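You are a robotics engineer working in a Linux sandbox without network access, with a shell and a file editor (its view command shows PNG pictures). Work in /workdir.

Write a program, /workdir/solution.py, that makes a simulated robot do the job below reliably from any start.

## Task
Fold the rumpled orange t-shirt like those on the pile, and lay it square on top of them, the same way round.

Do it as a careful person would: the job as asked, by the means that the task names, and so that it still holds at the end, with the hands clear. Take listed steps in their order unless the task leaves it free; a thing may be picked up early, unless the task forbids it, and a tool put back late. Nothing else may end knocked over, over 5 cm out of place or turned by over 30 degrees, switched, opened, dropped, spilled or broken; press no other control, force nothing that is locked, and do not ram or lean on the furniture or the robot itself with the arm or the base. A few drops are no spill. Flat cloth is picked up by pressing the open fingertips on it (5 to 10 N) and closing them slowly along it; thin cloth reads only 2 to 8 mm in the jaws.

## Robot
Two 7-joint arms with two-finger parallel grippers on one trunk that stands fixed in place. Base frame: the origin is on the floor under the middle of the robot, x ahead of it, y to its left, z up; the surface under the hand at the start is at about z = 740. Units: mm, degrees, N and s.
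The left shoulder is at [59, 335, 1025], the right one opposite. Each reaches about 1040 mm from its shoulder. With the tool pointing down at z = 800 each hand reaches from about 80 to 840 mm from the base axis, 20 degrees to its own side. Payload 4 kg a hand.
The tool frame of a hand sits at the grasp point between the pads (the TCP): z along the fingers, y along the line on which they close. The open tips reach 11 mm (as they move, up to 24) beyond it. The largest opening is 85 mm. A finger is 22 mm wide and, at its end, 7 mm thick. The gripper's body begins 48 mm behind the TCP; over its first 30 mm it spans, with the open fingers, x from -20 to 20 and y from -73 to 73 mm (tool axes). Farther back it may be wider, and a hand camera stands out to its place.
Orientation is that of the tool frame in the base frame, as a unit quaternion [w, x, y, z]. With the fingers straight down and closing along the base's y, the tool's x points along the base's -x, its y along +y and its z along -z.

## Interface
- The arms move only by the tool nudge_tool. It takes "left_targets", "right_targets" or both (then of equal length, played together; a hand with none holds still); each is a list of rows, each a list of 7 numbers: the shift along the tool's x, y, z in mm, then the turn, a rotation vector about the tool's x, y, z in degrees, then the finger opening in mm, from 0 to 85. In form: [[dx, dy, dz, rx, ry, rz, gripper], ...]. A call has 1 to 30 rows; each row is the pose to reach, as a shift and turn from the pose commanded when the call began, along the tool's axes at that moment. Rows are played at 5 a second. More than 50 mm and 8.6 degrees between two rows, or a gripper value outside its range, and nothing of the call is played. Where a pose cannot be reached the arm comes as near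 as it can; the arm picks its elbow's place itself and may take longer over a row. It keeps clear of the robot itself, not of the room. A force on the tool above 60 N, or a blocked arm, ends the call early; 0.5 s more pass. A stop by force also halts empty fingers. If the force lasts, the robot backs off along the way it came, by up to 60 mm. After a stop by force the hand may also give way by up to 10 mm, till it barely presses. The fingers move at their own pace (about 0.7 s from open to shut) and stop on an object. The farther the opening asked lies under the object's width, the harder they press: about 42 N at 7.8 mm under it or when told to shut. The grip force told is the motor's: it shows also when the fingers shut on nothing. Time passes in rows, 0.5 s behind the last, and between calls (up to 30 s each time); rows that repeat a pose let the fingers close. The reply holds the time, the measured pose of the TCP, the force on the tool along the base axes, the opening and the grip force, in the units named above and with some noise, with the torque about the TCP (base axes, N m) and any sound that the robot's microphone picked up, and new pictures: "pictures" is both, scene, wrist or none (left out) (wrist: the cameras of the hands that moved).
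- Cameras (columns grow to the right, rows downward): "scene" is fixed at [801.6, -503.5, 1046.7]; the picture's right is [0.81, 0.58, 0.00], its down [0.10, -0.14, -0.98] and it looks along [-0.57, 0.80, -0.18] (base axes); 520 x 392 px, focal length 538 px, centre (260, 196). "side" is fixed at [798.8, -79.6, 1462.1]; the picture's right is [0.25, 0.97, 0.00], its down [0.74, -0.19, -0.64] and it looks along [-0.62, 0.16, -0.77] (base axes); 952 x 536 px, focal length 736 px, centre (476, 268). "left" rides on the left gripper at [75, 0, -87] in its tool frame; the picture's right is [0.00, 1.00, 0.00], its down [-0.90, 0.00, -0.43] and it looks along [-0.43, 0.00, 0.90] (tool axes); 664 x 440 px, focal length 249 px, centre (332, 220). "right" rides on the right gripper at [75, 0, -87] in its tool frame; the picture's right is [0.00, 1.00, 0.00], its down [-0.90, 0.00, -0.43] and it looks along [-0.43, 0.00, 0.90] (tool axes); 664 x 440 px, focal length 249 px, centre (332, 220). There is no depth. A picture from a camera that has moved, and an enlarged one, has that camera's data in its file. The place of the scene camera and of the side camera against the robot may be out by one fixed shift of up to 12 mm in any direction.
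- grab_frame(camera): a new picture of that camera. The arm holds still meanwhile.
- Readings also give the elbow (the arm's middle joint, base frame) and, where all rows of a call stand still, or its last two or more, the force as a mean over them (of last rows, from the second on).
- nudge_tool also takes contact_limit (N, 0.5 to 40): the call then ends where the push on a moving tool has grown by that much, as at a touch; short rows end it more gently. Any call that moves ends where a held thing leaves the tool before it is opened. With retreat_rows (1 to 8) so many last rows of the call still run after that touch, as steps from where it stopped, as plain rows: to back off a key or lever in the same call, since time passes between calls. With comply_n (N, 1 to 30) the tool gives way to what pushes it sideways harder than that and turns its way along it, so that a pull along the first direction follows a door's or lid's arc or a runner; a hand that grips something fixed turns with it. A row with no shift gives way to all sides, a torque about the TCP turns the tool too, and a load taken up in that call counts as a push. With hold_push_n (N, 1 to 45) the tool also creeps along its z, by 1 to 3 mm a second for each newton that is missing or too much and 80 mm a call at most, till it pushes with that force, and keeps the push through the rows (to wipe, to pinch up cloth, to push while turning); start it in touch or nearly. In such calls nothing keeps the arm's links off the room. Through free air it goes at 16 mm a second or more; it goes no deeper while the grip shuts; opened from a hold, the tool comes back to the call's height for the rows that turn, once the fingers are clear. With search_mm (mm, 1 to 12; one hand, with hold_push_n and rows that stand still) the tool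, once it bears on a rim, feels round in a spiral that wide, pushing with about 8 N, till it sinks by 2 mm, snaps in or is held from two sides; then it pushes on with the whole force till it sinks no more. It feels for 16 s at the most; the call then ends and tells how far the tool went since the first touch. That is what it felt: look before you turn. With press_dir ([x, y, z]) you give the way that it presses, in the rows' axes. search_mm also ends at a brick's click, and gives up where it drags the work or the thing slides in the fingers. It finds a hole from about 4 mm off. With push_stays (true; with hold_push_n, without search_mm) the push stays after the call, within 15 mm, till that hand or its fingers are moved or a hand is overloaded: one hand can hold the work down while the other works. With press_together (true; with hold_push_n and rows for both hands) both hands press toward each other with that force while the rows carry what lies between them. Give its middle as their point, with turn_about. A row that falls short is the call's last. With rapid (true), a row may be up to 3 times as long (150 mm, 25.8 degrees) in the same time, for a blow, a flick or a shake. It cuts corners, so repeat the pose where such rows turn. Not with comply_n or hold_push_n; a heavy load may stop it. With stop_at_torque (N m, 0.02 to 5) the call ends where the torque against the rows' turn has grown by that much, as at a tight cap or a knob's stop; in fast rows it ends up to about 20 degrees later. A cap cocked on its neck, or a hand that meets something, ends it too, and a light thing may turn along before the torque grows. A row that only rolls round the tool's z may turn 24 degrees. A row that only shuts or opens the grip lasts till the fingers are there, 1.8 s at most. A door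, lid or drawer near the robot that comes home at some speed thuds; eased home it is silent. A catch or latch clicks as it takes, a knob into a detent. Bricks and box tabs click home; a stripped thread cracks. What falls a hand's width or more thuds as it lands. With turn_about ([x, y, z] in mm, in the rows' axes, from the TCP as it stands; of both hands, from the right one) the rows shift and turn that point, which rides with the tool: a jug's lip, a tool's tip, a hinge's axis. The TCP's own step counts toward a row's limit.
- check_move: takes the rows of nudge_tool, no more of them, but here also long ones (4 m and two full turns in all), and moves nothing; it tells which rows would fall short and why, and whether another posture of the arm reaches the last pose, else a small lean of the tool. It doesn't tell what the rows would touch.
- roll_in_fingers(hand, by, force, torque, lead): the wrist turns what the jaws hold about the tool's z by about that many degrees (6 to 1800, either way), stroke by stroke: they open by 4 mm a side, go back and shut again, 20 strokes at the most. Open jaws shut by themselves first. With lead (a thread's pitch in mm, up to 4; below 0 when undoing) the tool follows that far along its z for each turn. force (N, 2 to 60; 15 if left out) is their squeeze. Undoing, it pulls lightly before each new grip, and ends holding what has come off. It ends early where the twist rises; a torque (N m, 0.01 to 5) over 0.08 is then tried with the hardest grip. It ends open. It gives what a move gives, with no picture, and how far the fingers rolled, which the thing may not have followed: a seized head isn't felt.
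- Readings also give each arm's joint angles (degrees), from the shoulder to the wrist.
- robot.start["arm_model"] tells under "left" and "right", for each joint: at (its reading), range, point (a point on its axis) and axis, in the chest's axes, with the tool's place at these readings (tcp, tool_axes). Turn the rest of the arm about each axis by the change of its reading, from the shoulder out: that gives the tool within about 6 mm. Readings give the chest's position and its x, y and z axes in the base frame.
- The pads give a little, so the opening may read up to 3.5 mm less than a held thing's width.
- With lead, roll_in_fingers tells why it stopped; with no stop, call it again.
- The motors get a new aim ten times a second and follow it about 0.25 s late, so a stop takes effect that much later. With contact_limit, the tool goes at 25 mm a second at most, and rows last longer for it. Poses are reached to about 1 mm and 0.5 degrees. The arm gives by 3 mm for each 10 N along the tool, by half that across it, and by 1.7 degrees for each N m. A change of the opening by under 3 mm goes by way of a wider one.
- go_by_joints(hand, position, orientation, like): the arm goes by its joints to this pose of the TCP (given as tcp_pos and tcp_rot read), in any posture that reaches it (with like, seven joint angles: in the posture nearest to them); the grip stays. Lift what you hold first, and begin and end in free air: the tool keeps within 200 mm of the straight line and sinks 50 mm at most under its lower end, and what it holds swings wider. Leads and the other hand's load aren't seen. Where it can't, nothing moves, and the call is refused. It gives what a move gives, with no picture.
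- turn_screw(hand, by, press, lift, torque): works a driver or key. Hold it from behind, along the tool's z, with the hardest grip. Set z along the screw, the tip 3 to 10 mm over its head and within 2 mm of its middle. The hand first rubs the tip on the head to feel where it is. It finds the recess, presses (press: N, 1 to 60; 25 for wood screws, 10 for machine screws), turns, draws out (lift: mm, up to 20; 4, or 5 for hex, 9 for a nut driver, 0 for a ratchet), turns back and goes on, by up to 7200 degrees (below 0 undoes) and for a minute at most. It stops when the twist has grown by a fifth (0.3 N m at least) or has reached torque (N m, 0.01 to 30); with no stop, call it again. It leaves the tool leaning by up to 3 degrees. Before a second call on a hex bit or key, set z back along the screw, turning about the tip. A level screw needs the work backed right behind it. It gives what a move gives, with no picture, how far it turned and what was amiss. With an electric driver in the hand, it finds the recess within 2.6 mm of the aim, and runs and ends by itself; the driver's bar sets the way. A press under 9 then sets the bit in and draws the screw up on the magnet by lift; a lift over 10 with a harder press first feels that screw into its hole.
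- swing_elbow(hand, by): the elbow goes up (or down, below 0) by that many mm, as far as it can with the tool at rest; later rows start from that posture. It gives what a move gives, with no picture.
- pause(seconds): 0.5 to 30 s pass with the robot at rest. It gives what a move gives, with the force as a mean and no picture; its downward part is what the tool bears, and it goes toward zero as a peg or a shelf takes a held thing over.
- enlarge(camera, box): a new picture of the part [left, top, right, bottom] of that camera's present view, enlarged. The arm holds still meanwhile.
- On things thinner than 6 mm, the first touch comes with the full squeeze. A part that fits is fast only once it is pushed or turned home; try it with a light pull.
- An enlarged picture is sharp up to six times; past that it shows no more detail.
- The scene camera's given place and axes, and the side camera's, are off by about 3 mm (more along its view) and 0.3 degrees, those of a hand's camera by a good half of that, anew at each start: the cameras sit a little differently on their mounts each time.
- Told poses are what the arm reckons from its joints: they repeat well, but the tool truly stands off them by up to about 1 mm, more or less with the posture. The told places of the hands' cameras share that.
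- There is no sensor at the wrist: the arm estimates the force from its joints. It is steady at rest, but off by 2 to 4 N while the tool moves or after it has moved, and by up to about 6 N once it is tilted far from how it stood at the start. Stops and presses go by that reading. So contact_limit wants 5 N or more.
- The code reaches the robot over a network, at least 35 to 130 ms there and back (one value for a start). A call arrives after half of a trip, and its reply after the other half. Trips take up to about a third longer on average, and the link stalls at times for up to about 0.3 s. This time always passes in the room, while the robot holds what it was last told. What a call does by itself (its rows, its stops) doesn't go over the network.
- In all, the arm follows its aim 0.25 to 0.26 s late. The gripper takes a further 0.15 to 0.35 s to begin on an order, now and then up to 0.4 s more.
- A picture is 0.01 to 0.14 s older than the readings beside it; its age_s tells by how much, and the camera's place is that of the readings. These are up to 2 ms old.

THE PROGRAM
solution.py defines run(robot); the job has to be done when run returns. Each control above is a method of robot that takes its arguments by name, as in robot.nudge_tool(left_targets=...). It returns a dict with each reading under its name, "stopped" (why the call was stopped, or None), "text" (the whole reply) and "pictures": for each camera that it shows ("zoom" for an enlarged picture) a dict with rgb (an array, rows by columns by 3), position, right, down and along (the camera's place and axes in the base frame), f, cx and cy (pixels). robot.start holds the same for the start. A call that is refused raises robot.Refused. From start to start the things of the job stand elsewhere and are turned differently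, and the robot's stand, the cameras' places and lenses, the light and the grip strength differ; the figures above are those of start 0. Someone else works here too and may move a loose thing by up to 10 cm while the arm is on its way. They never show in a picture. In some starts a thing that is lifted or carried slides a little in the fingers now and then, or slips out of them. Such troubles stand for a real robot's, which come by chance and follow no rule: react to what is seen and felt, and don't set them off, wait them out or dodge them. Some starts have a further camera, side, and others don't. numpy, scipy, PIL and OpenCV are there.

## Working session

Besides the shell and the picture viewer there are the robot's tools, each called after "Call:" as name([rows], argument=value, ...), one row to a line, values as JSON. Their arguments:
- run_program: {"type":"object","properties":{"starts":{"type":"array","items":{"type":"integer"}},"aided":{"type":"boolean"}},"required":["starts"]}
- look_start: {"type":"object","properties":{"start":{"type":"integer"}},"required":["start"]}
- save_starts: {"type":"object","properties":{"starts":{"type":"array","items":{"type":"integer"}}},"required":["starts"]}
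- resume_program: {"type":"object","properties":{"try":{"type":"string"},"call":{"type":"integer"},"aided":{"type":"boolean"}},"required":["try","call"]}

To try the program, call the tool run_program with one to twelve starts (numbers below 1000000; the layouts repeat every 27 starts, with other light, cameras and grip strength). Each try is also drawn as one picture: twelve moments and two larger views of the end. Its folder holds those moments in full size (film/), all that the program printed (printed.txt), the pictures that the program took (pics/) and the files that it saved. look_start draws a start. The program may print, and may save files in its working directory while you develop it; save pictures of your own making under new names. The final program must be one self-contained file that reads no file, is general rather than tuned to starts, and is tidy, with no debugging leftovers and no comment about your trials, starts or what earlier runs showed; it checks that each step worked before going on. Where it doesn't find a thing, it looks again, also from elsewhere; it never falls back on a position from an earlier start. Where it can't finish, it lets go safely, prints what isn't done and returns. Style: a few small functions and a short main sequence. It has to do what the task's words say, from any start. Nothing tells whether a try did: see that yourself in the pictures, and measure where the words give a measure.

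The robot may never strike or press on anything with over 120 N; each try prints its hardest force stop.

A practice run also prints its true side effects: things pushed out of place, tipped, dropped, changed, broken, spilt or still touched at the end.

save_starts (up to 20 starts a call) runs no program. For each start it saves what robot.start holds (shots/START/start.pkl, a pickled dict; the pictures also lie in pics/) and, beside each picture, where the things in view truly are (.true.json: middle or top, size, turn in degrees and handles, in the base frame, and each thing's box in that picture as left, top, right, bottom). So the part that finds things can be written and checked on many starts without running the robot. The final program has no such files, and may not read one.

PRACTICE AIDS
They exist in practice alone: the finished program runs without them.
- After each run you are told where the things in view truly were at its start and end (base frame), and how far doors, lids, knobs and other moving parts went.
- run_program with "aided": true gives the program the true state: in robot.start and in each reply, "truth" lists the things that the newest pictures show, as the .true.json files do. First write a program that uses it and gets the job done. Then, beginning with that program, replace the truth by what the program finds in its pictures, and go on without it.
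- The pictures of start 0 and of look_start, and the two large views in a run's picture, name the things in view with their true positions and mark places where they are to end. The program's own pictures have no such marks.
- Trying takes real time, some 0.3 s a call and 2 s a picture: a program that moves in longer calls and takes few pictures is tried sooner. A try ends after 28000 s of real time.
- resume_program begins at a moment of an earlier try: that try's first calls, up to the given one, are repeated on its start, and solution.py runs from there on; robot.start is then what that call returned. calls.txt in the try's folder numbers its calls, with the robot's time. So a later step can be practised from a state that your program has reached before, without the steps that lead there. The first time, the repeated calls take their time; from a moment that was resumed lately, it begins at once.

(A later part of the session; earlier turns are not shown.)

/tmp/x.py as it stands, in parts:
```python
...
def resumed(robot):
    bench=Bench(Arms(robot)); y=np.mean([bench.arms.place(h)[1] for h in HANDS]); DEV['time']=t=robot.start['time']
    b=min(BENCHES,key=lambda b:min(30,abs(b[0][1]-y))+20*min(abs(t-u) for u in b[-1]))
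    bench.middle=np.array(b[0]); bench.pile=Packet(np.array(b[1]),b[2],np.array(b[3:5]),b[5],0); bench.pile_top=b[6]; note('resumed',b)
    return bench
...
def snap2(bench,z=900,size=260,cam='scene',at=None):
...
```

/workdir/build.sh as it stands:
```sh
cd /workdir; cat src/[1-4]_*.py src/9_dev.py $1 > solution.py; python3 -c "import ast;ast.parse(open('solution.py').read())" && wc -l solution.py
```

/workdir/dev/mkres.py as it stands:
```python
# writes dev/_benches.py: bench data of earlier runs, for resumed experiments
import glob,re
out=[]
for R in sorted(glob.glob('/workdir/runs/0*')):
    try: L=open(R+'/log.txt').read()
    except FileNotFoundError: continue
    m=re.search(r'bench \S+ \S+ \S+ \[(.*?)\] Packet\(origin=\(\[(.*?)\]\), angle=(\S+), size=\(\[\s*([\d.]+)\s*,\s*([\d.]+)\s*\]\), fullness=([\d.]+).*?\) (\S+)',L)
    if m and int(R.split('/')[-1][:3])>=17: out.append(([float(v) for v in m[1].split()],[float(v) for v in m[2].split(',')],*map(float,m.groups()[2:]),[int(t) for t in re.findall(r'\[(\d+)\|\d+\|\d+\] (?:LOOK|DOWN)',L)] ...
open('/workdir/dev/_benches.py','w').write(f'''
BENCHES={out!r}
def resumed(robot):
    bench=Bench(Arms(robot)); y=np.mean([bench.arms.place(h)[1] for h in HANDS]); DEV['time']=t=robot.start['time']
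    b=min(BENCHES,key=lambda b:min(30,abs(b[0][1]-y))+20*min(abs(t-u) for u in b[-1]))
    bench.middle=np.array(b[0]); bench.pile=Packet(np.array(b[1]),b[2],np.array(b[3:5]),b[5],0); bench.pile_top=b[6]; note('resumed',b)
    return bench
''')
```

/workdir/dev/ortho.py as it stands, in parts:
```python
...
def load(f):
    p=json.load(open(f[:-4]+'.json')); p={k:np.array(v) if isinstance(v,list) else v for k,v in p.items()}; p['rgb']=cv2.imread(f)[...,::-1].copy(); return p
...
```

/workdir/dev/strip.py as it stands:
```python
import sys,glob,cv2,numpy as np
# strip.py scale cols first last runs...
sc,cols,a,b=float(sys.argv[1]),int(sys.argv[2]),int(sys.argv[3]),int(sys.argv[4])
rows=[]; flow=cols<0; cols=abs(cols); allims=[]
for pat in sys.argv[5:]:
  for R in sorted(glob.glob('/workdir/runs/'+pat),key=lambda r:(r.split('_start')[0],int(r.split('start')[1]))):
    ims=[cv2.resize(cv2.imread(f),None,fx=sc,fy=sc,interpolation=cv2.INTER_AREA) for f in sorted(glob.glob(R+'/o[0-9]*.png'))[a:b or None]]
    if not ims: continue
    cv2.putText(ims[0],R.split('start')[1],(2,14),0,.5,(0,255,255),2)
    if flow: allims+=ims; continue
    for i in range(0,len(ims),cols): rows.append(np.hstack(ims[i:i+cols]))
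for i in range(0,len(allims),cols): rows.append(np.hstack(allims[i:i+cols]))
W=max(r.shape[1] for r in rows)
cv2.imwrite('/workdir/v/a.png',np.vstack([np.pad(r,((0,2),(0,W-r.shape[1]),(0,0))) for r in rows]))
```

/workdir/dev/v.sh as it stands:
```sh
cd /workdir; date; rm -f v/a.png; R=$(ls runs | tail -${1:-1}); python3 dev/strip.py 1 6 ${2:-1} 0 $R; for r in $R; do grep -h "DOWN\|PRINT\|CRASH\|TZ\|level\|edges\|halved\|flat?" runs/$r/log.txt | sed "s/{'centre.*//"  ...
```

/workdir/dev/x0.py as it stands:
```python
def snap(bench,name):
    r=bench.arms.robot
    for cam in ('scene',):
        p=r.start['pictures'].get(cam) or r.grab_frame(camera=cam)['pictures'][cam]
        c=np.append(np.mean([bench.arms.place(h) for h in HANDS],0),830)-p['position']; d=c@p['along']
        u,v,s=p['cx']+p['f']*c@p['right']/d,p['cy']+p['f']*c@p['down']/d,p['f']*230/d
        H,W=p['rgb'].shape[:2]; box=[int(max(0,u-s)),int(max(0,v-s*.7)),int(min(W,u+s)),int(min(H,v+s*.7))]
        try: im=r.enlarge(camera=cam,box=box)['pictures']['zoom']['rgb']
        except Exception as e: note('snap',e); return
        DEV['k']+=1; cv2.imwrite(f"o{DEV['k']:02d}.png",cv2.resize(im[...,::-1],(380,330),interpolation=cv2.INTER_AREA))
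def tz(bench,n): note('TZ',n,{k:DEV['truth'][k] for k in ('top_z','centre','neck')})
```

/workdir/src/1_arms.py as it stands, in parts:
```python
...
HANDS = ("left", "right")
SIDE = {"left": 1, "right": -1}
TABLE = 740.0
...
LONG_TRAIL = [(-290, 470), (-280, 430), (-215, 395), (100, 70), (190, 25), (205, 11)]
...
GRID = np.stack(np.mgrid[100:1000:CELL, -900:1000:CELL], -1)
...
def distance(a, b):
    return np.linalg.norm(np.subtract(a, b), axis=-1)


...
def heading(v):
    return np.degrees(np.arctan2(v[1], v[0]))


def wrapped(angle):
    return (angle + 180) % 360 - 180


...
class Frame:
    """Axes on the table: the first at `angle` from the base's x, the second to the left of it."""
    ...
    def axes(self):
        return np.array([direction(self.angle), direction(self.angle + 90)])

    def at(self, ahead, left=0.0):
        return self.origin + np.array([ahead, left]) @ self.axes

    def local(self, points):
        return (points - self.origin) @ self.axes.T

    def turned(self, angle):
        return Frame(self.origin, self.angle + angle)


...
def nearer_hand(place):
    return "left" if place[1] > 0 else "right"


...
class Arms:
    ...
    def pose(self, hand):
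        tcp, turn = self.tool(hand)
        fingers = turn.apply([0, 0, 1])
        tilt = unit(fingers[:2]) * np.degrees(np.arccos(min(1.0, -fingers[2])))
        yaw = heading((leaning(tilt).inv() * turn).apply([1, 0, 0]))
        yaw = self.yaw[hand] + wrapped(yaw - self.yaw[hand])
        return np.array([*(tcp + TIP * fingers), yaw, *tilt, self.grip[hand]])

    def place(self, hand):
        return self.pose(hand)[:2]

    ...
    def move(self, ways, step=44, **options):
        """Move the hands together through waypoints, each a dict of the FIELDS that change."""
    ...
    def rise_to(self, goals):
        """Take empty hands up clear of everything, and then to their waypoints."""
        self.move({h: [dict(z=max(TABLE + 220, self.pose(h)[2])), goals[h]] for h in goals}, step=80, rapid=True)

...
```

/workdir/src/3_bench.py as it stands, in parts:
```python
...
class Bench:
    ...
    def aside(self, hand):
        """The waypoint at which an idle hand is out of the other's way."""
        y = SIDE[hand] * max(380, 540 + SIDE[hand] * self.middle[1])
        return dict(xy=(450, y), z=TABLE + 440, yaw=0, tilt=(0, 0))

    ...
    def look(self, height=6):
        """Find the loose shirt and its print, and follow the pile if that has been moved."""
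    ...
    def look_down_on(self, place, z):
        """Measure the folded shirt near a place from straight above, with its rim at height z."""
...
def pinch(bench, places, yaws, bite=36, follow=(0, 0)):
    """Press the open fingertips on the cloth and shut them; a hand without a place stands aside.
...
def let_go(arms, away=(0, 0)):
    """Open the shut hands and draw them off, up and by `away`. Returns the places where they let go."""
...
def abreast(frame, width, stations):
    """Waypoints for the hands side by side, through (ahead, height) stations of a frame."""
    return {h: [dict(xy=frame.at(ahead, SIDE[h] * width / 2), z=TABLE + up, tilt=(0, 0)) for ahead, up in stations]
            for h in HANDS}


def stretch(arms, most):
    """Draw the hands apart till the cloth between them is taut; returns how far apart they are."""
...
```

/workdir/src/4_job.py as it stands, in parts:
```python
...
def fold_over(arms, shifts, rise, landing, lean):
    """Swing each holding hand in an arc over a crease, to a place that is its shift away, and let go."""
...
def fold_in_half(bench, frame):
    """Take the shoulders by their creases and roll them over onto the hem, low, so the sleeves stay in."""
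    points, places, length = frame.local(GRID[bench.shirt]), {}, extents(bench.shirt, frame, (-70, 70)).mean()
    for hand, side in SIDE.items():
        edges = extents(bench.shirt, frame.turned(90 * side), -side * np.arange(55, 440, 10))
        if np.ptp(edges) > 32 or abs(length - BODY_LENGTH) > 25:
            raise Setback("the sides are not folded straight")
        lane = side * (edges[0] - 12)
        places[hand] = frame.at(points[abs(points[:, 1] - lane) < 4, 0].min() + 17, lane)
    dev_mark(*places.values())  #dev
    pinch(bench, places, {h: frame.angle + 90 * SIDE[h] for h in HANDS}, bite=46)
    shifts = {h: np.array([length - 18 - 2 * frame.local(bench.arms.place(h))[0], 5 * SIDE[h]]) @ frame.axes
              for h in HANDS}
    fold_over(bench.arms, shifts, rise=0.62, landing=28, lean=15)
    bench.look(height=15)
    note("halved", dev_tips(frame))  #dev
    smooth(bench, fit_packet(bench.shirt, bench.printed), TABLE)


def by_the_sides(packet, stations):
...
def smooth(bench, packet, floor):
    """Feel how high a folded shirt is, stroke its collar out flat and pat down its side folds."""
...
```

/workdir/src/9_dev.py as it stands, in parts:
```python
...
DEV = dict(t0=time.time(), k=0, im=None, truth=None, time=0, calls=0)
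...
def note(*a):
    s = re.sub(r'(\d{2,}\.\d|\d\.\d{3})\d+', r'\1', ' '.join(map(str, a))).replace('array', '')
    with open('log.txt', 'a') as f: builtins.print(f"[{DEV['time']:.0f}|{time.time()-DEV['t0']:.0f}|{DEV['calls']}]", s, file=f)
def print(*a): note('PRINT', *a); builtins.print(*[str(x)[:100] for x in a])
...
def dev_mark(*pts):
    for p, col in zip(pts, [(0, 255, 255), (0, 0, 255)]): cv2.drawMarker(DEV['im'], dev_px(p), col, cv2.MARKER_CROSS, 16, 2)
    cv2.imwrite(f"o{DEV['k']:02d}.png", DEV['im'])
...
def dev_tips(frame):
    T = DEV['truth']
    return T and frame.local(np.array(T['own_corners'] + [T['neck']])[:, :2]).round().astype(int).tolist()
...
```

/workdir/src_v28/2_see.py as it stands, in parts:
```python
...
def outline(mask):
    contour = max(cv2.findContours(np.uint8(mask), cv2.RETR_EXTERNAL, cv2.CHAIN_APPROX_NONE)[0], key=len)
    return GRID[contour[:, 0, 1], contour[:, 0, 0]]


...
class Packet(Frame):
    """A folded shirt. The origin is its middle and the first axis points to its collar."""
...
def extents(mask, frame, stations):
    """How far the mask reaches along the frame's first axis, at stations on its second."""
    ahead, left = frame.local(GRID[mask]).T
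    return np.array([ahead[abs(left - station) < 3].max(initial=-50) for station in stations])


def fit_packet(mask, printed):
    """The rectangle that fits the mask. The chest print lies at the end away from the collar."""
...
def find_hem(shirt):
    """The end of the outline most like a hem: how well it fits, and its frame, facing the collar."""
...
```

View /workdir/v/a.png

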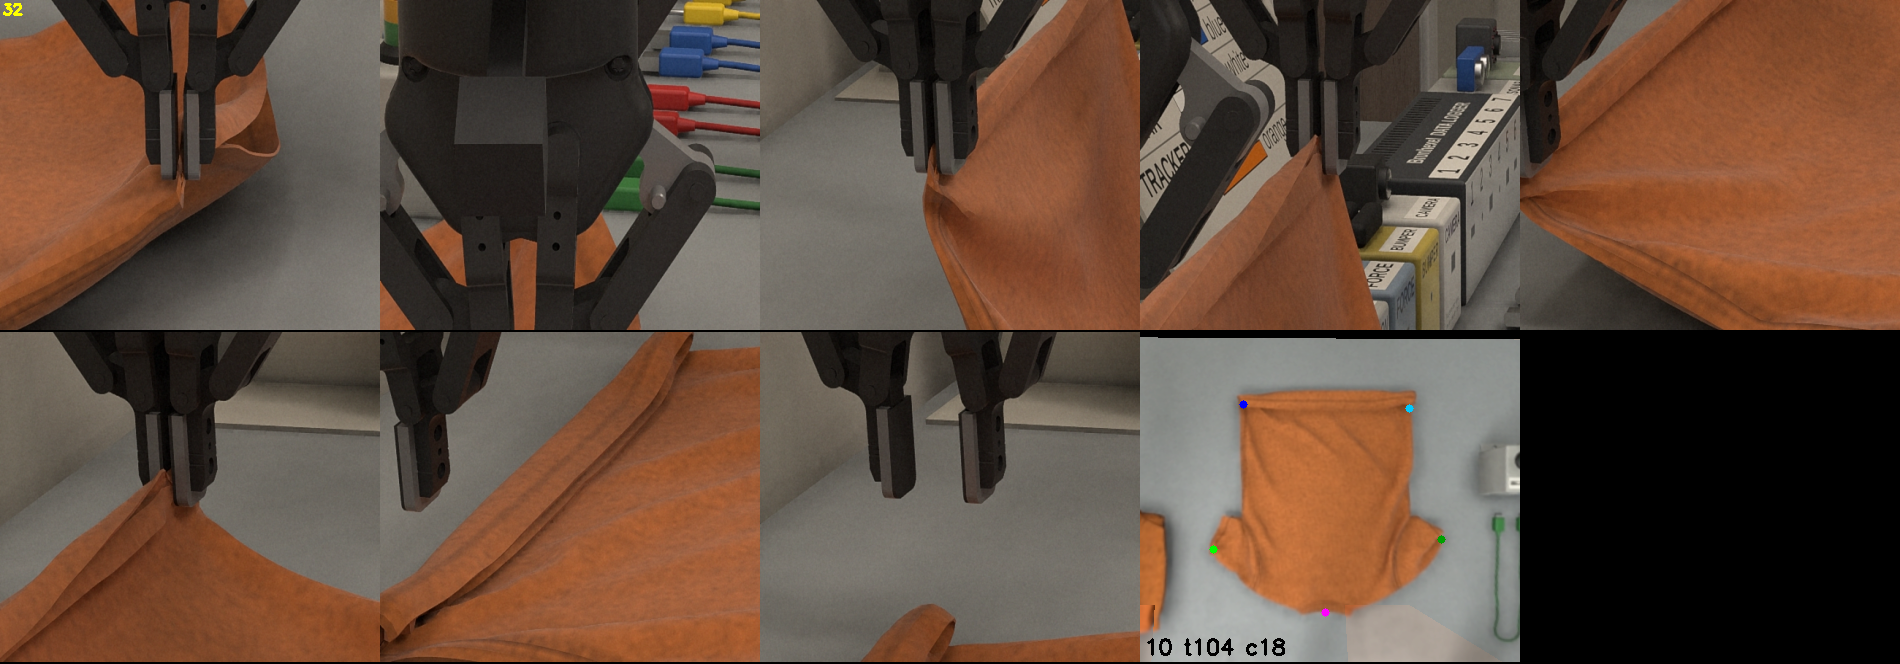

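```bash
cd /workdir && cat dev/_benches.py dev/x0.py dev/x1.py > /tmp/x.py; cat >> /tmp/x.py <<'E'
@guarded
def run(robot):
    bench=resumed(robot); arms=bench.arms
    bench.look(); fit,hem=find_hem(bench.shirt)
    e=extents(bench.shirt,hem.turned(180),(-140,140))
    left,right=hem.at(1-e[0],149),hem.at(6-e[1],-149); note('TZ',left,right,DEV['truth']['own_corners'][:2])
    start, width = wrapped(heading(left - right) - 90), distance(left, right); mid=(left+right)/2
    pinch(bench, dict(left=left, right=right), dict(left=start, right=start)); note('TZ',[arms.reading[h+'_gripper_width'] for h in HANDS])
    def both(): snap2(bench,arms.pose('left')[2]-20,110,at=arms.place('left'))
    for share, up in ((0, 80), (0.3, 200), (0.55, 300), (0.8, 400), (1, 490)):
        frame = Frame(mid * (1 - share) + bench.middle * share, start*(1-share))
        arms.move({h:[dict(w,yaw=frame.angle)] for h,(w,) in abreast(frame, min(width - 25, 450), [(0, up)]).items()})
        if up==80: both()
    width=stretch(arms,560)-6
    arms.move(abreast(frame,width,LONG_TRAIL[:3]+[(0,175)])); both()
    arms.move(abreast(frame,width,[(100,80),(225,25)])); both()
    let_go(arms)
    bench.look(); note('TZ',DEV['truth']['own_corners'],DEV['truth']['neck'])
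E
sh build.sh /tmp/x.py
```

```text
965 solution.py
```

Call:
resume_program(try="031_start32", call=35, aided=true)

```text
start 32: the program ran to its end; ended at 103 s after 23 calls; force stops 0; side effects: none; picture: runs/036_start32/film.png
truly, at the start (base frame, mm): orange t-shirt middle [446.0, 75.0, 764.0], its own corners (two of the hem, then the upper outer ends) [[380.0, 53.0, 741.0], [405.0, 61.0, 742.0], [486.0, 35.0, 741.0], [354.0, 171.0, 741.0]], the middle of its top edge [483.0, 131.0, 742.0], 21% lying open; folded orange t-shirt middle [377.0, 320.0, 771.0], turned -90.0 degrees; folded orange t-shirt middle [386.0, 323.0, 750.0], turned -92.0 degrees; green plug middle [471.0, -441.0, 746.0], turned -90.0 degrees
truly, at the end (base frame, mm): orange t-shirt middle [556.0, -106.0, 747.0], its own corners (two of the hem, then the upper outer ends) [[737.0, 53.0, 757.0], [733.0, -268.0, 755.0], [475.0, -319.0, 741.0], [477.0, 90.0, 757.0]], the middle of its top edge [334.0, -107.0, 742.0], 81% lying open
```

```bash
cd /workdir && sh dev/v.sh 1 0 | uniq -f1; python3 dev/strip.py 1 5 1 0 $(ls runs | tail -1)
```

```text
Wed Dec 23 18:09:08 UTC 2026
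[75|3|3] TZ [413.1  19.1] [ 471.  -273.3] [[408.0, 30.0, 748.0], [467.0, -291.0, 746.0]]
[83|26|6] TZ [3.8, 3.8]
[84|38|7] TZ [[413, 10, 814], [464, -271, 808], [720, -311, 756], [715, 172, 750], [833, -62, 742]]
[95|97|13] TZ [[516, 52, 911], [513, -265, 905], [373, -303, 741], [367, 71, 758], [223, -111, 748]]
[98|109|14] TZ [[740, 50, 760], [736, -267, 758], [475, -319, 741], [477, 90, 757], [334, -107, 742]]
[103|118|19] TZ [[737.0, 53.0, 757.0], [733.0, -268.0, 755.0], [475.0, -319.0, 741.0], [477.0, 90.0, 757.0]] [334.0, -107.0, 742.0]
```

View /workdir/v/a.png

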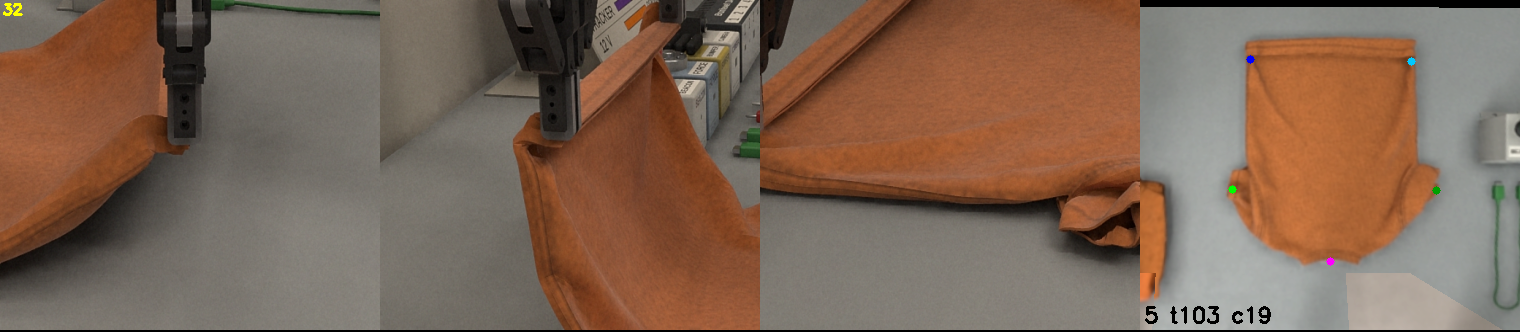

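```bash
cd /workdir && cat > dev/tips.py <<'E'
import sys,glob,re,pickle,numpy as np
for pat in sys.argv[1:]:
 for R in sorted(glob.glob(f'/workdir/runs/{pat}_*'),key=lambda r:int(r.split('start')[1])):
  L=open(R+'/log.txt').read()
  for part in L.split('flat?')[1:]:
    if 'edges' not in part or 'level' not in part: continue
    m=re.search(r'Frame\(origin=\(\[(.*?)\]\), angle=(.*?)\)',part); o=np.array(eval('['+m[1]+']')); a=np.radians(float(m[2])); A=np.array([[np.cos(a),np.sin(a)],[-np.sin(a),np.cos(a)]])
    ks=[int(k) for k in re.findall(r'LOOK (\d+)',part[:part.find('level')])]
    T=[pickle.load(open(f'{R}/o{k:02d}.pkl','rb'))['truth'] for k in (ks[0]-1,ks[-2],ks[-1])]
    d=re.findall(r"DOWN.*?(\{'centre.*\})",part)
    if len(d)>1: T.append(eval(d[1]))
    s=R.split('/')[-1].replace('_start',' ').ljust(7)
    for sign in (-1,1):
        i=max((2,3),key=lambda i:sign*(A@(np.array(T[0]['own_corners'][i][:2])-o))[1])
        P=[(A@(np.array(t['own_corners'][i][:2])-o))*(1,sign) for t in T]
        s+=' | (%3d,%3d) (%3d,%3d,z%2d) '%(*P[0],*P[1],T[1]['own_corners'][i][2]-740)+' '.join('%3d'%p[1] for p in P[2:])
    e=[np.array(x.split(),float) for x in re.findall(r'edges \S+ \S+ \[(.*?)\]',part)]
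    pk=re.findall(r'DOWN \d+ \[Packet.*?size=\((.*?)\), fullness=([\d.]+), jut=([\d.]+)',part)
    print(s,'| w',(e[1]+e[-1])[[1,3,4,6]].astype(int),pk[1][0].replace(' ','') if len(pk)>1 else '')
E
python3 dev/tips.py 026 028 029
```

```text
028 30  | (134,195) (117, 41,z24)  46  46 | (145,177) (126, 86,z37)  91  93 | w [196 194 196 188] [238.2,214.5]
028 30  | (144,173) (107, 70,z14)  86  81 | (166,211) (125,110,z36) 130 142 | w [188 192 188 186] [229.7,224.2]
028 33  | (153,211) (141, 76,z38)  66  67 | (151,212) (129, 72,z25)  78  78 | w [201 198 198 193] [233.3,207.7]
028 33  | (158,200) (151, 59,z33)  67  68 | (134,179) (137, 38,z 8)  94  94 | w [196 201 199 190] [230.1,204.6]
028 37  | (145,229) ( 95, 53,z10)  80  76 | (162,188) (147, 86,z15)  71  72 | w [200 207 213 206] [238.1,218.3]
028 39  | (155,201) (138, 64,z35)  37  37 | (164,182) (159, 83,z14) 111 112 | w [198 202 208 202] [238.3,210.2]
028 40  | (153,174) (153, 45,z34)  40  40 | (162,195) (139,110,z28) 115 115 | w [194 194 196 196] [238.3,226.1]
028 40  | ( 75,195) ( 76,  0,z 6)  86  86 | (142,204) (109, 55,z15)  82  81 | w [198 203 204 198] [231.8,219.2]
028 44  | (142,186) (100, 63,z11)  83  83 | (137,189) (108, 65,z28)  74  73 | w [186 170 174 174] [240.1,190.8]
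028 44  | (174,182) (141, 78,z35)  92  93 | (128,188) (118, 64,z11)  69  71 | w [188 186 188 180] [239.1,195.1]
028 47  | (134,171) (139, 57,z19)  70  75 | (156,159) (142, 58,z15)  74  71 | w [188 194 200 204] [234.2,209.6]
028 47  | (121,154) (114, 58,z15)  79  79 | (142,171) (110, 99,z13) 102 103 | w [193 194 197 192] [237.6,208.5]
028 50  | (149,188) (117, 56,z11)  82  85 | (140,198) (124, 69,z14)  80  82 | w [194 194 198 186] [239.8,207.3]
028 50  | (122,178) (101, 52,z17)  98 100 | (149,211) (117,101,z13) 125 128 | w [197 198 196 191] [234.8,226.1]
028 51  | (139,176) (118, 44,z10)  91  92 | (148,187) (125, 70,z21)  72  73 | w [186 186 187 185] [233.4,209.5]
028 51  | (139,168) (129, 52,z 9)  67  67 | (129,251) (101,109,z11) 120 129 | w [192 202 198 188] [230.8,224.2]
029 29  | (174,192) (137, 73,z32)  79  83 | (134,197) (151, 30,z23)  51  54 | w [186 190 200 202] [238.4,218.5]
029 31  | (149,231) (158,-16,z 7) -17 -17 | (122,185) (131, 35,z15)  43  43 | w [203 210 217 214] [233.6,227.6]
029 32  | (130,177) (117, 45,z14) 106 111 | (141,170) (138, 35,z11)  80  78 | w [196 188 192 196] [229.4,205.5]
029 34  | (154,189) (130, 71,z12)  92  96 | (132,194) (138, 16,z23)  63  63 | w [204 200 200 198] [234.7,222.7]
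029 35  | (166,190) (146, 76,z19) 116 118 | (154,186) (129, 54,z22) 110 112 | w [202 190 188 178] [229.8,217.9]
029 36  | (142,160) (105, 75,z30)  95  97 | (134,194) (131, 20,z17)  33  33 | w [185 189 199 201] [231.4,231.4]
029 40  | (145,178) (119, 65,z10) 125 129 | (160,191) (150, 46,z25)  70  72 | w [201 196 202 195] [240.4,227.4]
029 41  | (150,180) (135, 56,z11)  78  80 | (119,254) (115,-27,z31)  63  64 | w [206 196 196 184] [227.6,230.]
029 43  | (141,195) (142, 19,z17)  58  53 | (142,165) (135, 78,z18)  88  97 | w [193 198 204 210] [233.3,235.7]
029 44  | (149,191) (146, 13,z19)  22  11 | (131,169) (126, 43,z21)  96 104 | w [190 191 194 196] [214.4,216.2]
029 45  | (158,165) (122, 62,z35)  70  69 | (123,184) (116, 38,z20)  76  77 | w [180 176 180 194] [231.,206.1]
```

```bash
cd /workdir && grep -h "LOOK [4-9] \|flat?" runs/028_start33/log.txt | head -7 | cut -c1-170; python3 dev/mkres.py; cat > dev/x2.py <<'E'
def strip_frame(bench):
    middle, box, angle = cv2.minAreaRect(np.float32(outline(bench.shirt)))
    f=Frame(np.array(middle),(angle+45)%90-45); return Frame(f.at(-max(box)/2),f.angle)
def hem_over(bench,frame,rise=0.7,short=0):
    length=extents(bench.shirt, frame, (-70, 70)).mean(); places={}
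    for hand, side in SIDE.items():
        edge = extents(bench.shirt, frame.turned(90 * side), [-side * (length-30)])[0]
        places[hand]=frame.at(extents(bench.shirt,frame,[side*(edge-20)])[0]-14,side*(edge-20))
    dev_mark(*places.values())
    pinch(bench, places, {h: frame.angle + 90 * SIDE[h] for h in HANDS}, bite=40)
    shifts = {h: np.array([length + short - 2 * frame.local(bench.arms.place(h))[0], 0]) @ frame.axes for h in HANDS}
    fold_over(bench.arms, shifts, rise=rise, landing=28, lean=10)
    bench.look(height=15); note('TZ',dev_tips(frame))
def flip(bench,frame,inset=12):
    arms=bench.arms; places={}
    for hand, side in SIDE.items():
        edge = extents(bench.shirt, frame.turned(90 * side), [-side * 200])[0]
        places[hand]=frame.at(extents(bench.shirt,frame,[side*(edge-20)])[0]-inset,side*(edge-20))
    dev_mark(*places.values())
    pinch(bench, places, {h: frame.angle + 90 * SIDE[h] for h in HANDS}, bite=46); note('TZ',[arms.reading[h+'_gripper_width'] for h in HANDS])
    l,r=(arms.place(h) for h in HANDS); f=Frame((l+r)/2,frame.angle); w=distance(l,r)
    for st in [[(20,80),(100,200),(200,265)],[(260,255),(250,215),(190,185)],[(90,85)],[(20,30),(-10,22)]]:
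        arms.move(abreast(f,w,st),step=30); snap2(bench,860,190)
    let_go(arms,away=(-25,0)); bench.look(height=15); note('TZ',dev_tips(frame))
    bench.look_down_on(GRID[bench.shirt].mean(0), TABLE + 12)
E
cat dev/_benches.py dev/x0.py dev/x1.py dev/x2.py > /tmp/x.py; cat >> /tmp/x.py <<'E'
@guarded
def run(robot):
    bench=resumed(robot); bench.look(); frame=strip_frame(bench); note('TZ',frame,dev_tips(frame))
    hem_over(bench,frame); flip(bench,frame)
E
sh build.sh /tmp/x.py
```

```text
[104|398|43] LOOK 4 {'lies_open': 0.91, 'top_z': 772.0}
[104|398|43] flat? 0.0 0.0 [([476.8,  52.1]), ([473.2, -51.8])] Frame(origin=([352., -54.]), angle=2.025)
[120|441|52] LOOK 5 {'lies_open': 0.83, 'top_z': 770.0}
[134|492|61] LOOK 6 {'lies_open': 0.73, 'top_z': 783.0}
[148|525|70] LOOK 7 {'lies_open': 0.62, 'top_z': 783.0}
[162|568|79] LOOK 8 {'lies_open': 0.52, 'top_z': 783.0}
[184|680|88] LOOK 9 {'lies_open': 0.26, 'top_z': 794.0}
976 solution.py
```

Call:
resume_program(try="028_start33", call=79, aided=true)

```text
start 33: the program ran to its end; ended at 172 s after 6 calls; force stops 0; side effects: day tee is still touched; picture: runs/037_start33/film.png
truly, at the start (base frame, mm): orange t-shirt middle [603.0, -45.0, 764.0], its own corners (two of the hem, then the upper outer ends) [[534.0, -43.0, 741.0], [560.0, -44.0, 742.0], [627.0, -97.0, 741.0], [551.0, 76.0, 741.0]], the middle of its top edge [658.0, -6.0, 742.0], 21% lying open; folded orange t-shirt middle [666.0, 405.0, 771.0], turned -96.0 degrees; folded orange t-shirt middle [675.0, 402.0, 750.0], turned -99.0 degrees; green plug middle [621.0, -441.0, 746.0], turned -90.0 degrees
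truly, at the end (base frame, mm): orange t-shirt middle [614.0, -47.0, 748.0], its own corners (two of the hem, then the upper outer ends) [[862.0, -3.0, 765.0], [853.0, -64.0, 759.0], [519.0, -127.0, 778.0], [498.0, 22.0, 765.0]], the middle of its top edge [395.0, -60.0, 742.0], 52% lying open; folded orange t-shirt middle [666.0, 405.0, 771.0], turned -96.0 degrees; green plug middle [621.0, -441.0, 746.0], turned -90.0 degrees; folded orange t-shirt middle [675.0, 402.0, 750.0], turned -99.0 degrees
CRASH Missed('the fingers shut on nothing')
```

```bash
cd /workdir && sh dev/v.sh 1 0 | uniq -f1; python3 dev/strip.py 1 4 0 0 $(ls runs | tail -1)
```

```text
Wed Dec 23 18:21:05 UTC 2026
[164|391|3] TZ Frame(origin=([364.8, -54.5]), angle=1.238) [[476, 43], [464, -15], [130, -73], [116, 75], [9, -1]]
[172|407|6] CRASH Traceback (most recent call last):
```

View /workdir/v/a.png

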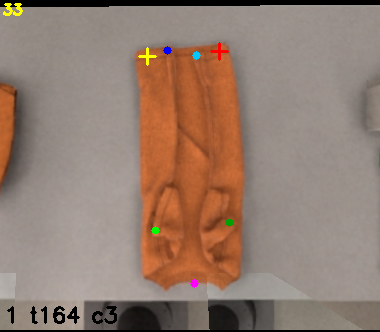

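```bash
cd /workdir && grep -B7 CRASH runs/037_start33/log.txt | cut -c1-150
```

```text
      r: [ 808 -117  844  -89   17    5   40] F[-0.4, 0.5, 1.4] w40.5 g0.3 q[21, 62, 19, 40, -19, 62, -97]
[168|394|5]  . nudge   
      l: [825  38 751  91  18  -7  40] F[1.0, 1.2, 1.0] w40.5 g0.1 q[22, 74, 4, 31, -5, 57, -111] 
      r: [ 835 -105  750  -89   17    5   40] F[-1.0, 0.5, 1.8] w40.5 g0.2 q[20, 73, 18, 31, -20, 59, -99]
[172|407|6]  . nudge ['hold_push_n']  
      l: [828  38 745  91  18  -7   0] F[-1.5, 1.1, 5.4] w0.0 g26.1 q[22, 75, 4, 29, -5, 56, -110] 
      r: [ 838 -104  745  -89   17    5    0] F[-2.0, 1.1, 5.7] w0.0 g26.5 q[20, 74, 18, 32, -20, 58, -99]
[172|407|6] CRASH Traceback (most recent call last):
```

```bash
cd /workdir && sed -i 's/bite=40)/bite=34, follow=-frame.axes[0])/; s/\[0\]-14,side/[0]-8,side/' dev/x2.py; cat dev/_benches.py dev/x0.py dev/x1.py dev/x2.py > /tmp/x.py; cat >> /tmp/x.py <<'E'
@guarded
def run(robot):
    bench=resumed(robot); bench.look(); frame=strip_frame(bench); note('TZ',frame,dev_tips(frame))
    hem_over(bench,frame); flip(bench,frame)
E
sh build.sh /tmp/x.py
```

```text
976 solution.py
```

Call:
resume_program(try="028_start33", call=79, aided=true)

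```text
start 33: the program ran to its end; ended at 171 s after 6 calls; force stops 0; side effects: day tee is still touched; picture: runs/038_start33/film.png
truly, at the start (base frame, mm): orange t-shirt middle [603.0, -45.0, 764.0], its own corners (two of the hem, then the upper outer ends) [[534.0, -43.0, 741.0], [560.0, -44.0, 742.0], [627.0, -97.0, 741.0], [551.0, 76.0, 741.0]], the middle of its top edge [658.0, -6.0, 742.0], 21% lying open; folded orange t-shirt middle [666.0, 405.0, 771.0], turned -96.0 degrees; folded orange t-shirt middle [675.0, 402.0, 750.0], turned -99.0 degrees; green plug middle [621.0, -441.0, 746.0], turned -90.0 degrees
truly, at the end (base frame, mm): orange t-shirt middle [593.0, -47.0, 748.0], its own corners (two of the hem, then the upper outer ends) [[841.0, -4.0, 764.0], [835.0, -64.0, 761.0], [497.0, -125.0, 778.0], [479.0, 23.0, 765.0]], the middle of its top edge [374.0, -55.0, 742.0], 52% lying open; green plug middle [621.0, -441.0, 746.0], turned -90.0 degrees; folded orange t-shirt middle [666.0, 405.0, 771.0], turned -96.0 degrees; folded orange t-shirt middle [675.0, 402.0, 750.0], turned -99.0 degrees
CRASH Missed('the fingers shut on nothing')
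```

```bash
cd /workdir && sh dev/v.sh 1 0 | uniq -f1; python3 dev/strip.py 1 4 1 0 $(ls runs | tail -1)
```

```text
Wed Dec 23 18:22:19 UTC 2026
[164|2|3] TZ Frame(origin=([362.8, -54.5]), angle=1.245) [[478, 43], [466, -15], [132, -73], [118, 75], [11, -1]]
[171|14|6] CRASH Traceback (most recent call last):Traceback (most recent call last):
  File "/workdir/dev/strip.py", line 13, in <module>
    W=max(r.shape[1] for r in rows)
ValueError: max() iterable argument is empty
```

View /workdir/v/a.png

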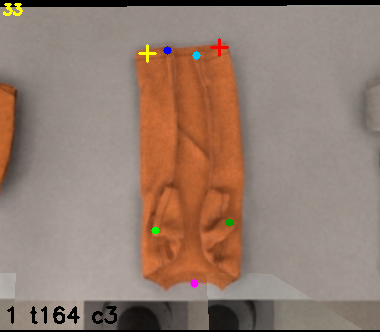

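```bash
cd /workdir; ls runs | tail -3; sed -i 's/bite=34, follow=-frame.axes\[0\])/bite=46, follow=-frame.axes[0])/; s/\[0\]-8,side/[0]-19,side/' dev/x2.py; grep -n "bite\|-19" dev/x2.py | cut -c1-140; cat dev/_benches.py dev/x0.py dev/x1.py dev/x2.py > /tmp/x.py; cat >> /tmp/x.py <<'E'
@guarded
def run(robot):
    bench=resumed(robot); bench.look(); frame=strip_frame(bench); note('TZ',frame,dev_tips(frame))
    hem_over(bench,frame); flip(bench,frame)
E
sh build.sh /tmp/x.py
```

```text
036_start32
037_start33
038_start33
8:        places[hand]=frame.at(extents(bench.shirt,frame,[side*(edge-20)])[0]-19,side*(edge-20))
10:    pinch(bench, places, {h: frame.angle + 90 * SIDE[h] for h in HANDS}, bite=46, follow=-frame.axes[0])
20:    pinch(bench, places, {h: frame.angle + 90 * SIDE[h] for h in HANDS}, bite=46); note('TZ',[arms.reading[h+'_gripper_width'] for h in H
976 solution.py
```

Call:
resume_program(try="028_start33", call=79, aided=true)

```text
start 33: the program ran to its end; ended at 170 s after 6 calls; force stops 0; side effects: day tee is still touched; picture: runs/039_start33/film.png
truly, at the start (base frame, mm): orange t-shirt middle [603.0, -45.0, 764.0], its own corners (two of the hem, then the upper outer ends) [[534.0, -43.0, 741.0], [560.0, -44.0, 742.0], [627.0, -97.0, 741.0], [551.0, 76.0, 741.0]], the middle of its top edge [658.0, -6.0, 742.0], 21% lying open; folded orange t-shirt middle [666.0, 405.0, 771.0], turned -96.0 degrees; folded orange t-shirt middle [675.0, 402.0, 750.0], turned -99.0 degrees; green plug middle [621.0, -441.0, 746.0], turned -90.0 degrees
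truly, at the end (base frame, mm): orange t-shirt middle [593.0, -47.0, 748.0], its own corners (two of the hem, then the upper outer ends) [[841.0, -3.0, 765.0], [834.0, -72.0, 755.0], [497.0, -125.0, 778.0], [479.0, 23.0, 765.0]], the middle of its top edge [374.0, -55.0, 742.0], 51% lying open; green plug middle [621.0, -441.0, 746.0], turned -90.0 degrees; folded orange t-shirt middle [666.0, 405.0, 771.0], turned -96.0 degrees; folded orange t-shirt middle [675.0, 402.0, 750.0], turned -99.0 degrees
CRASH Missed('the fingers shut on nothing')
```

```bash
cd /workdir && sh dev/v.sh 1 0 | uniq -f1; python3 dev/strip.py 1 4 1 0 $(ls runs | tail -1)
```

```text
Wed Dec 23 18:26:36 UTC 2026
[164|2|3] TZ Frame(origin=([362.8, -54.5]), angle=1.245) [[478, 43], [466, -15], [132, -73], [118, 75], [11, -1]]
[170|15|6] CRASH Traceback (most recent call last):Traceback (most recent call last):
  File "/workdir/dev/strip.py", line 13, in <module>
    W=max(r.shape[1] for r in rows)
ValueError: max() iterable argument is empty
```

View /workdir/v/a.png

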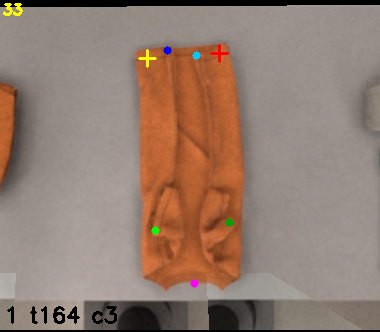

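```bash
cd /workdir && cat >> dev/x2.py <<'E'
def sweep(bench,frame,up=16,ahead=125,to=5):
    arms=bench.arms
    for side in (-1,1):
        hand=nearer_hand(frame.at(ahead,0))
        above=dict(xy=frame.at(ahead,side*112),z=TABLE+120,yaw=frame.angle+90*SIDE[hand],tilt=(0,0),grip=24)
        if side<0: arms.rise_to({h: above if h == hand else bench.aside(h) for h in HANDS})
        arms.move({hand:[dict(xy=frame.at(ahead,side*l),z=TABLE+u) for l,u in ((112,90),(112,up+8),(85,up),(to,up),(to-10,90))]},step=25)
    bench.look(); note('TZ swept',dev_tips(frame),[extents(bench.shirt, frame.turned(90*s), -s * np.arange(50, 460, 100)).round() for s in (-1,1)])
def halve(bench,frame,rise=0.62,short=18,spread=5,snaps=(4,5,6,7,8),bite=46,landing=28,inset=17):
    arms=bench.arms
    points, places, length = frame.local(GRID[bench.shirt]), {}, extents(bench.shirt, frame, (-70, 70)).mean()
    for hand, side in SIDE.items():
        edges = extents(bench.shirt, frame.turned(90 * side), -side * np.arange(55, 440, 10))
        lane = side * (edges[0] - 12)
        places[hand] = frame.at(points[abs(points[:, 1] - lane) < 4, 0].min() + inset, lane)
    pinch(bench, places, {h: frame.angle + 90 * SIDE[h] for h in HANDS},bite=bite); note('TZ',[arms.reading[h+'_gripper_width'] for h in HANDS],length)
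    shifts = {h: np.array([length - short - 2 * frame.local(arms.place(h))[0], spread * SIDE[h]]) @ frame.axes for h in HANDS}
    toward=frame.axes[0]; ways={}
    for hand, shift in shifts.items():
        start = arms.pose(hand)
        ways[hand] = [dict(xy=start[:2] + shift * (1 - np.cos(np.pi * t)) / 2,
                           z=TABLE + 6 + (landing - 6) * t + rise * np.linalg.norm(shift) / 2 * np.sin(np.pi * t),
                           tilt=start[4:6] - toward * 15 * t) for t in np.linspace(0, 1, 9)[1:]]
    k=0
    for n in snaps:
        arms.move({h:ways[h][k:n] for h in HANDS},step=30); k=n
        if len(snaps)>1: snap2(bench,800,150,at=frame.at(250+15*(n-4)))
    let_go(arms,away=28*toward); bench.look(height=15); note('TZ halved',dev_tips(frame))
    bench.look_down_on(GRID[bench.shirt].mean(0), TABLE + 12)
E
cat > dev/exp.sh <<'E'
cd /workdir; cat dev/_benches.py dev/x0.py dev/x1.py dev/x2.py > /tmp/x.py
printf '@guarded\ndef run(robot):\n    bench=resumed(robot); bench.look(); frame=strip_frame(bench)\n    %s\n' "$1" >> /tmp/x.py; sh build.sh /tmp/x.py
E
sh dev/exp.sh "sweep(bench,frame); halve(bench,frame)"
```

```text
1005 solution.py
```

Call:
resume_program(try="028_start33", call=79, aided=true)

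```text
start 33: the program ran to its end; ended at 207 s after 30 calls; force stops 0; side effects: none; picture: runs/040_start33/film.png
truly, at the start (base frame, mm): orange t-shirt middle [603.0, -45.0, 764.0], its own corners (two of the hem, then the upper outer ends) [[534.0, -43.0, 741.0], [560.0, -44.0, 742.0], [627.0, -97.0, 741.0], [551.0, 76.0, 741.0]], the middle of its top edge [658.0, -6.0, 742.0], 21% lying open; folded orange t-shirt middle [666.0, 405.0, 771.0], turned -96.0 degrees; folded orange t-shirt middle [675.0, 402.0, 750.0], turned -99.0 degrees; green plug middle [621.0, -441.0, 746.0], turned -90.0 degrees
truly, at the end (base frame, mm): orange t-shirt middle [728.0, -45.0, 755.0], its own corners (two of the hem, then the upper outer ends) [[825.0, -6.0, 759.0], [816.0, -66.0, 755.0], [733.0, -85.0, 748.0], [706.0, 42.0, 754.0]], the middle of its top edge [791.0, -56.0, 775.0], 25% lying open
```

```bash
cd /workdir && sh dev/v.sh 1 0 | uniq -f1; python3 dev/strip.py 1 4 1 0 $(ls runs | tail -1)
```

```text
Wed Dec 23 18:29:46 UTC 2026
[177|24|9] TZ swept [[478, 43], [466, -15], [135, -35], [138, -8], [11, -5]] [([ 93.,  99., 103.,  95.,  81.]), ([ 93.,  93.,  97.,  97., 103.])]
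[190|66|12] TZ [3.5, 5.9] 485.3
[193|83|13] TZ [[824, -3, 765], [816, -64, 760], [647, -72, 758], [590, 2, 762], [583, -56, 877]]
[195|91|14] TZ [[824, -3, 765], [817, -66, 761], [717, -85, 753], [660, 32, 759], [660, -55, 873]]
[196|100|15] TZ [[824, -4, 764], [818, -69, 763], [730, -84, 749], [694, 40, 755], [726, -53, 847]]
[197|108|16] TZ [[825, -4, 765], [819, -69, 762], [733, -85, 749], [705, 42, 753], [770, -51, 810]]
[198|116|17] TZ [[825, -2, 756], [815, -67, 759], [733, -85, 748], [706, 42, 753], [783, -52, 768]]
[203|136|22] TZ halved [[463, 38], [453, -21], [369, -39], [345, 89], [428, -11]]
[207|138|24] DOWN 9 [Packet(origin=([730.9, -47. ]), angle=2.412, size=([221.3, 201.3]), fullness=0.890, jut=5.304)] 
```

View /workdir/v/a.png

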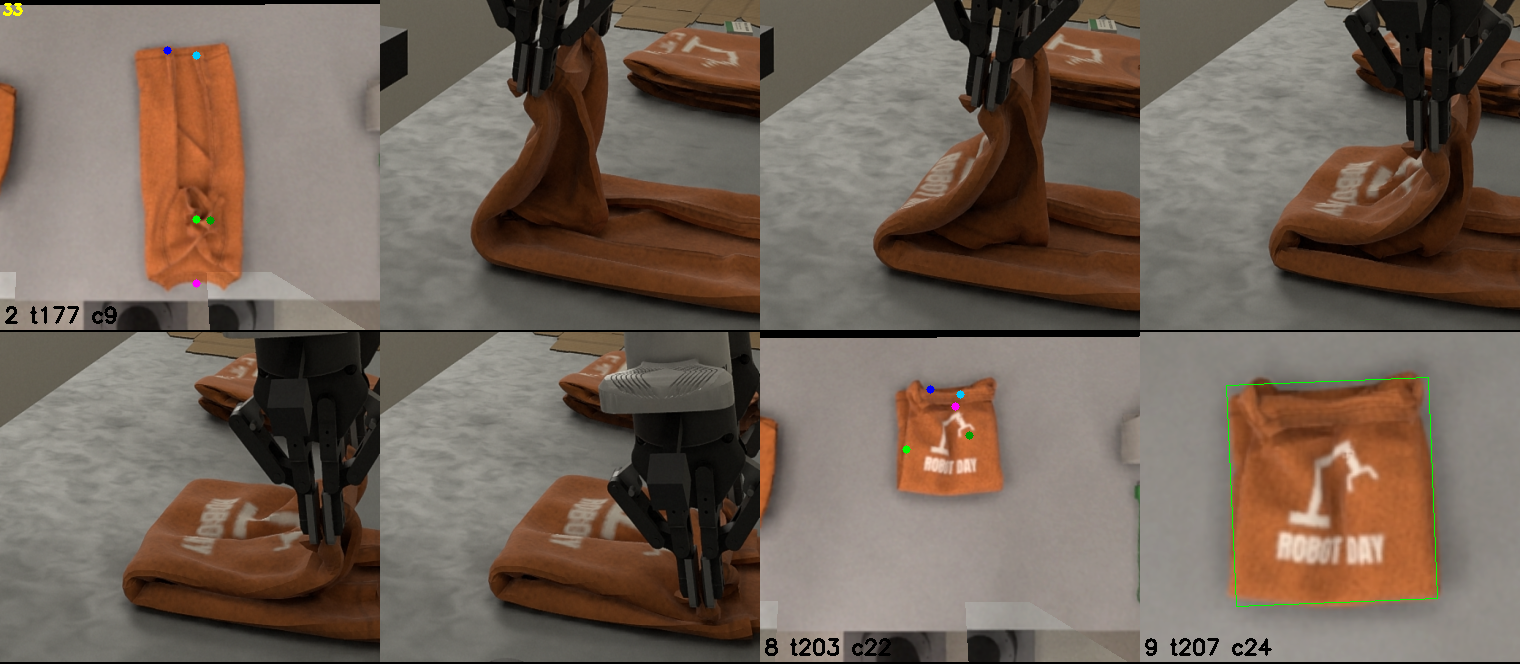

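```bash
cd /workdir && sh dev/exp.sh "sweep(bench,frame); halve(bench,frame,rise=0.36,short=4,bite=40,inset=14)"
```

```text
1005 solution.py
```

Call:
resume_program(try="028_start33", call=79, aided=true)

```text
start 33: the program ran to its end; ended at 206 s after 30 calls; force stops 0; side effects: none; picture: runs/041_start33/film.png
truly, at the start (base frame, mm): orange t-shirt middle [603.0, -45.0, 764.0], its own corners (two of the hem, then the upper outer ends) [[534.0, -43.0, 741.0], [560.0, -44.0, 742.0], [627.0, -97.0, 741.0], [551.0, 76.0, 741.0]], the middle of its top edge [658.0, -6.0, 742.0], 21% lying open; folded orange t-shirt middle [666.0, 405.0, 771.0], turned -96.0 degrees; folded orange t-shirt middle [675.0, 402.0, 750.0], turned -99.0 degrees; green plug middle [621.0, -441.0, 746.0], turned -90.0 degrees
truly, at the end (base frame, mm): orange t-shirt middle [739.0, -51.0, 754.0], its own corners (two of the hem, then the upper outer ends) [[847.0, -6.0, 761.0], [845.0, -59.0, 757.0], [718.0, -63.0, 747.0], [707.0, -31.0, 745.0]], the middle of its top edge [802.0, -61.0, 765.0], 27% lying open
```

```bash
cd /workdir && sh dev/v.sh 1 0 | uniq -f1; python3 dev/strip.py 0.8 7 2 0 $(ls runs | tail -1)
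```

```text
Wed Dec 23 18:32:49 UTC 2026
[178|25|9] TZ swept [[477, 43], [466, -15], [137, -35], [125, 8], [11, -8]] [([ 97., 101., 103.,  95.,  81.]), ([ 89.,  89.,  95.,  97., 103.])]
[190|63|12] TZ [4.0, 5.5] 484.3
[192|77|13] TZ [[827, -2, 765], [820, -63, 760], [553, -78, 755], [574, -42, 757], [590, -57, 828]]
[195|86|14] TZ [[827, -2, 765], [821, -64, 761], [623, -66, 745], [614, -32, 745], [669, -55, 829]]
[196|95|15] TZ [[828, -1, 765], [824, -67, 762], [682, -62, 746], [671, -31, 745], [737, -55, 815]]
[197|102|16] TZ [[847, 3, 765], [845, -66, 763], [716, -63, 747], [705, -31, 745], [782, -54, 793]]
[198|108|17] TZ [[847, 4, 759], [845, -59, 758], [718, -63, 748], [707, -31, 745], [798, -54, 769]]
[204|123|22] TZ halved [[485, 38], [482, -15], [355, -16], [345, 16], [439, -16]]
[206|125|24] DOWN 9 [Packet(origin=([748.5, -49.8]), angle=5.096, size=([226.9, 204.6]), fullness=0.922, jut=2.886)] 
```

View /workdir/v/a.png

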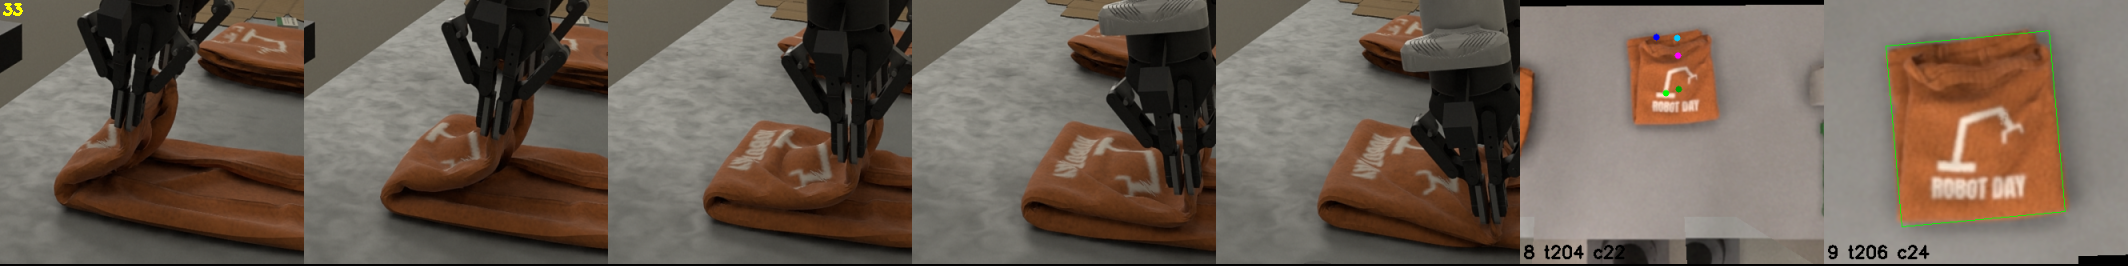

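```bash
cd /workdir && python3 - <<'E'
s=open('dev/x2.py').read()
s=s.replace("landing=28,inset=17):","landing=28,inset=17,ups=None):").replace("    k=0\n","        for w,u in zip(ways[hand],ups or []): w['z']=TABLE+u\n    k=0\n")
s=s[:s.rfind("    bench.look_down_on")]+"    smooth(bench, fit_packet(bench.shirt, bench.printed), TABLE)\n    bench.look_down_on(GRID[bench.shirt].mean(0), TABLE + 12); note('TZ end',dev_tips(frame),DEV['truth']['top_z']); snap2(bench,770,150,at=frame.at(350))\n"
open('dev/x2.py','w').write(s)
E
sh dev/exp.sh "sweep(bench,frame); halve(bench,frame,short=10,bite=38,inset=16,ups=[35,55,65,78,95,105,90,28],snaps=(5,6,7,8))"
```

```text
1007 solution.py
```

Call:
resume_program(try="028_start33", call=79, aided=true)

```text
start 33: the program ran to its end; ended at 226 s after 34 calls; force stops 0; side effects: none; picture: runs/042_start33/film.png
truly, at the start (base frame, mm): orange t-shirt middle [603.0, -45.0, 764.0], its own corners (two of the hem, then the upper outer ends) [[534.0, -43.0, 741.0], [560.0, -44.0, 742.0], [627.0, -97.0, 741.0], [551.0, 76.0, 741.0]], the middle of its top edge [658.0, -6.0, 742.0], 21% lying open; folded orange t-shirt middle [666.0, 405.0, 771.0], turned -96.0 degrees; folded orange t-shirt middle [675.0, 402.0, 750.0], turned -99.0 degrees; green plug middle [621.0, -441.0, 746.0], turned -90.0 degrees
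truly, at the end (base frame, mm): orange t-shirt middle [813.0, -47.0, 752.0], its own corners (two of the hem, then the upper outer ends) [[894.0, 2.0, 749.0], [895.0, -61.0, 749.0], [810.0, -62.0, 747.0], [794.0, -16.0, 750.0]], the middle of its top edge [939.0, -38.0, 742.0], 29% lying open
```

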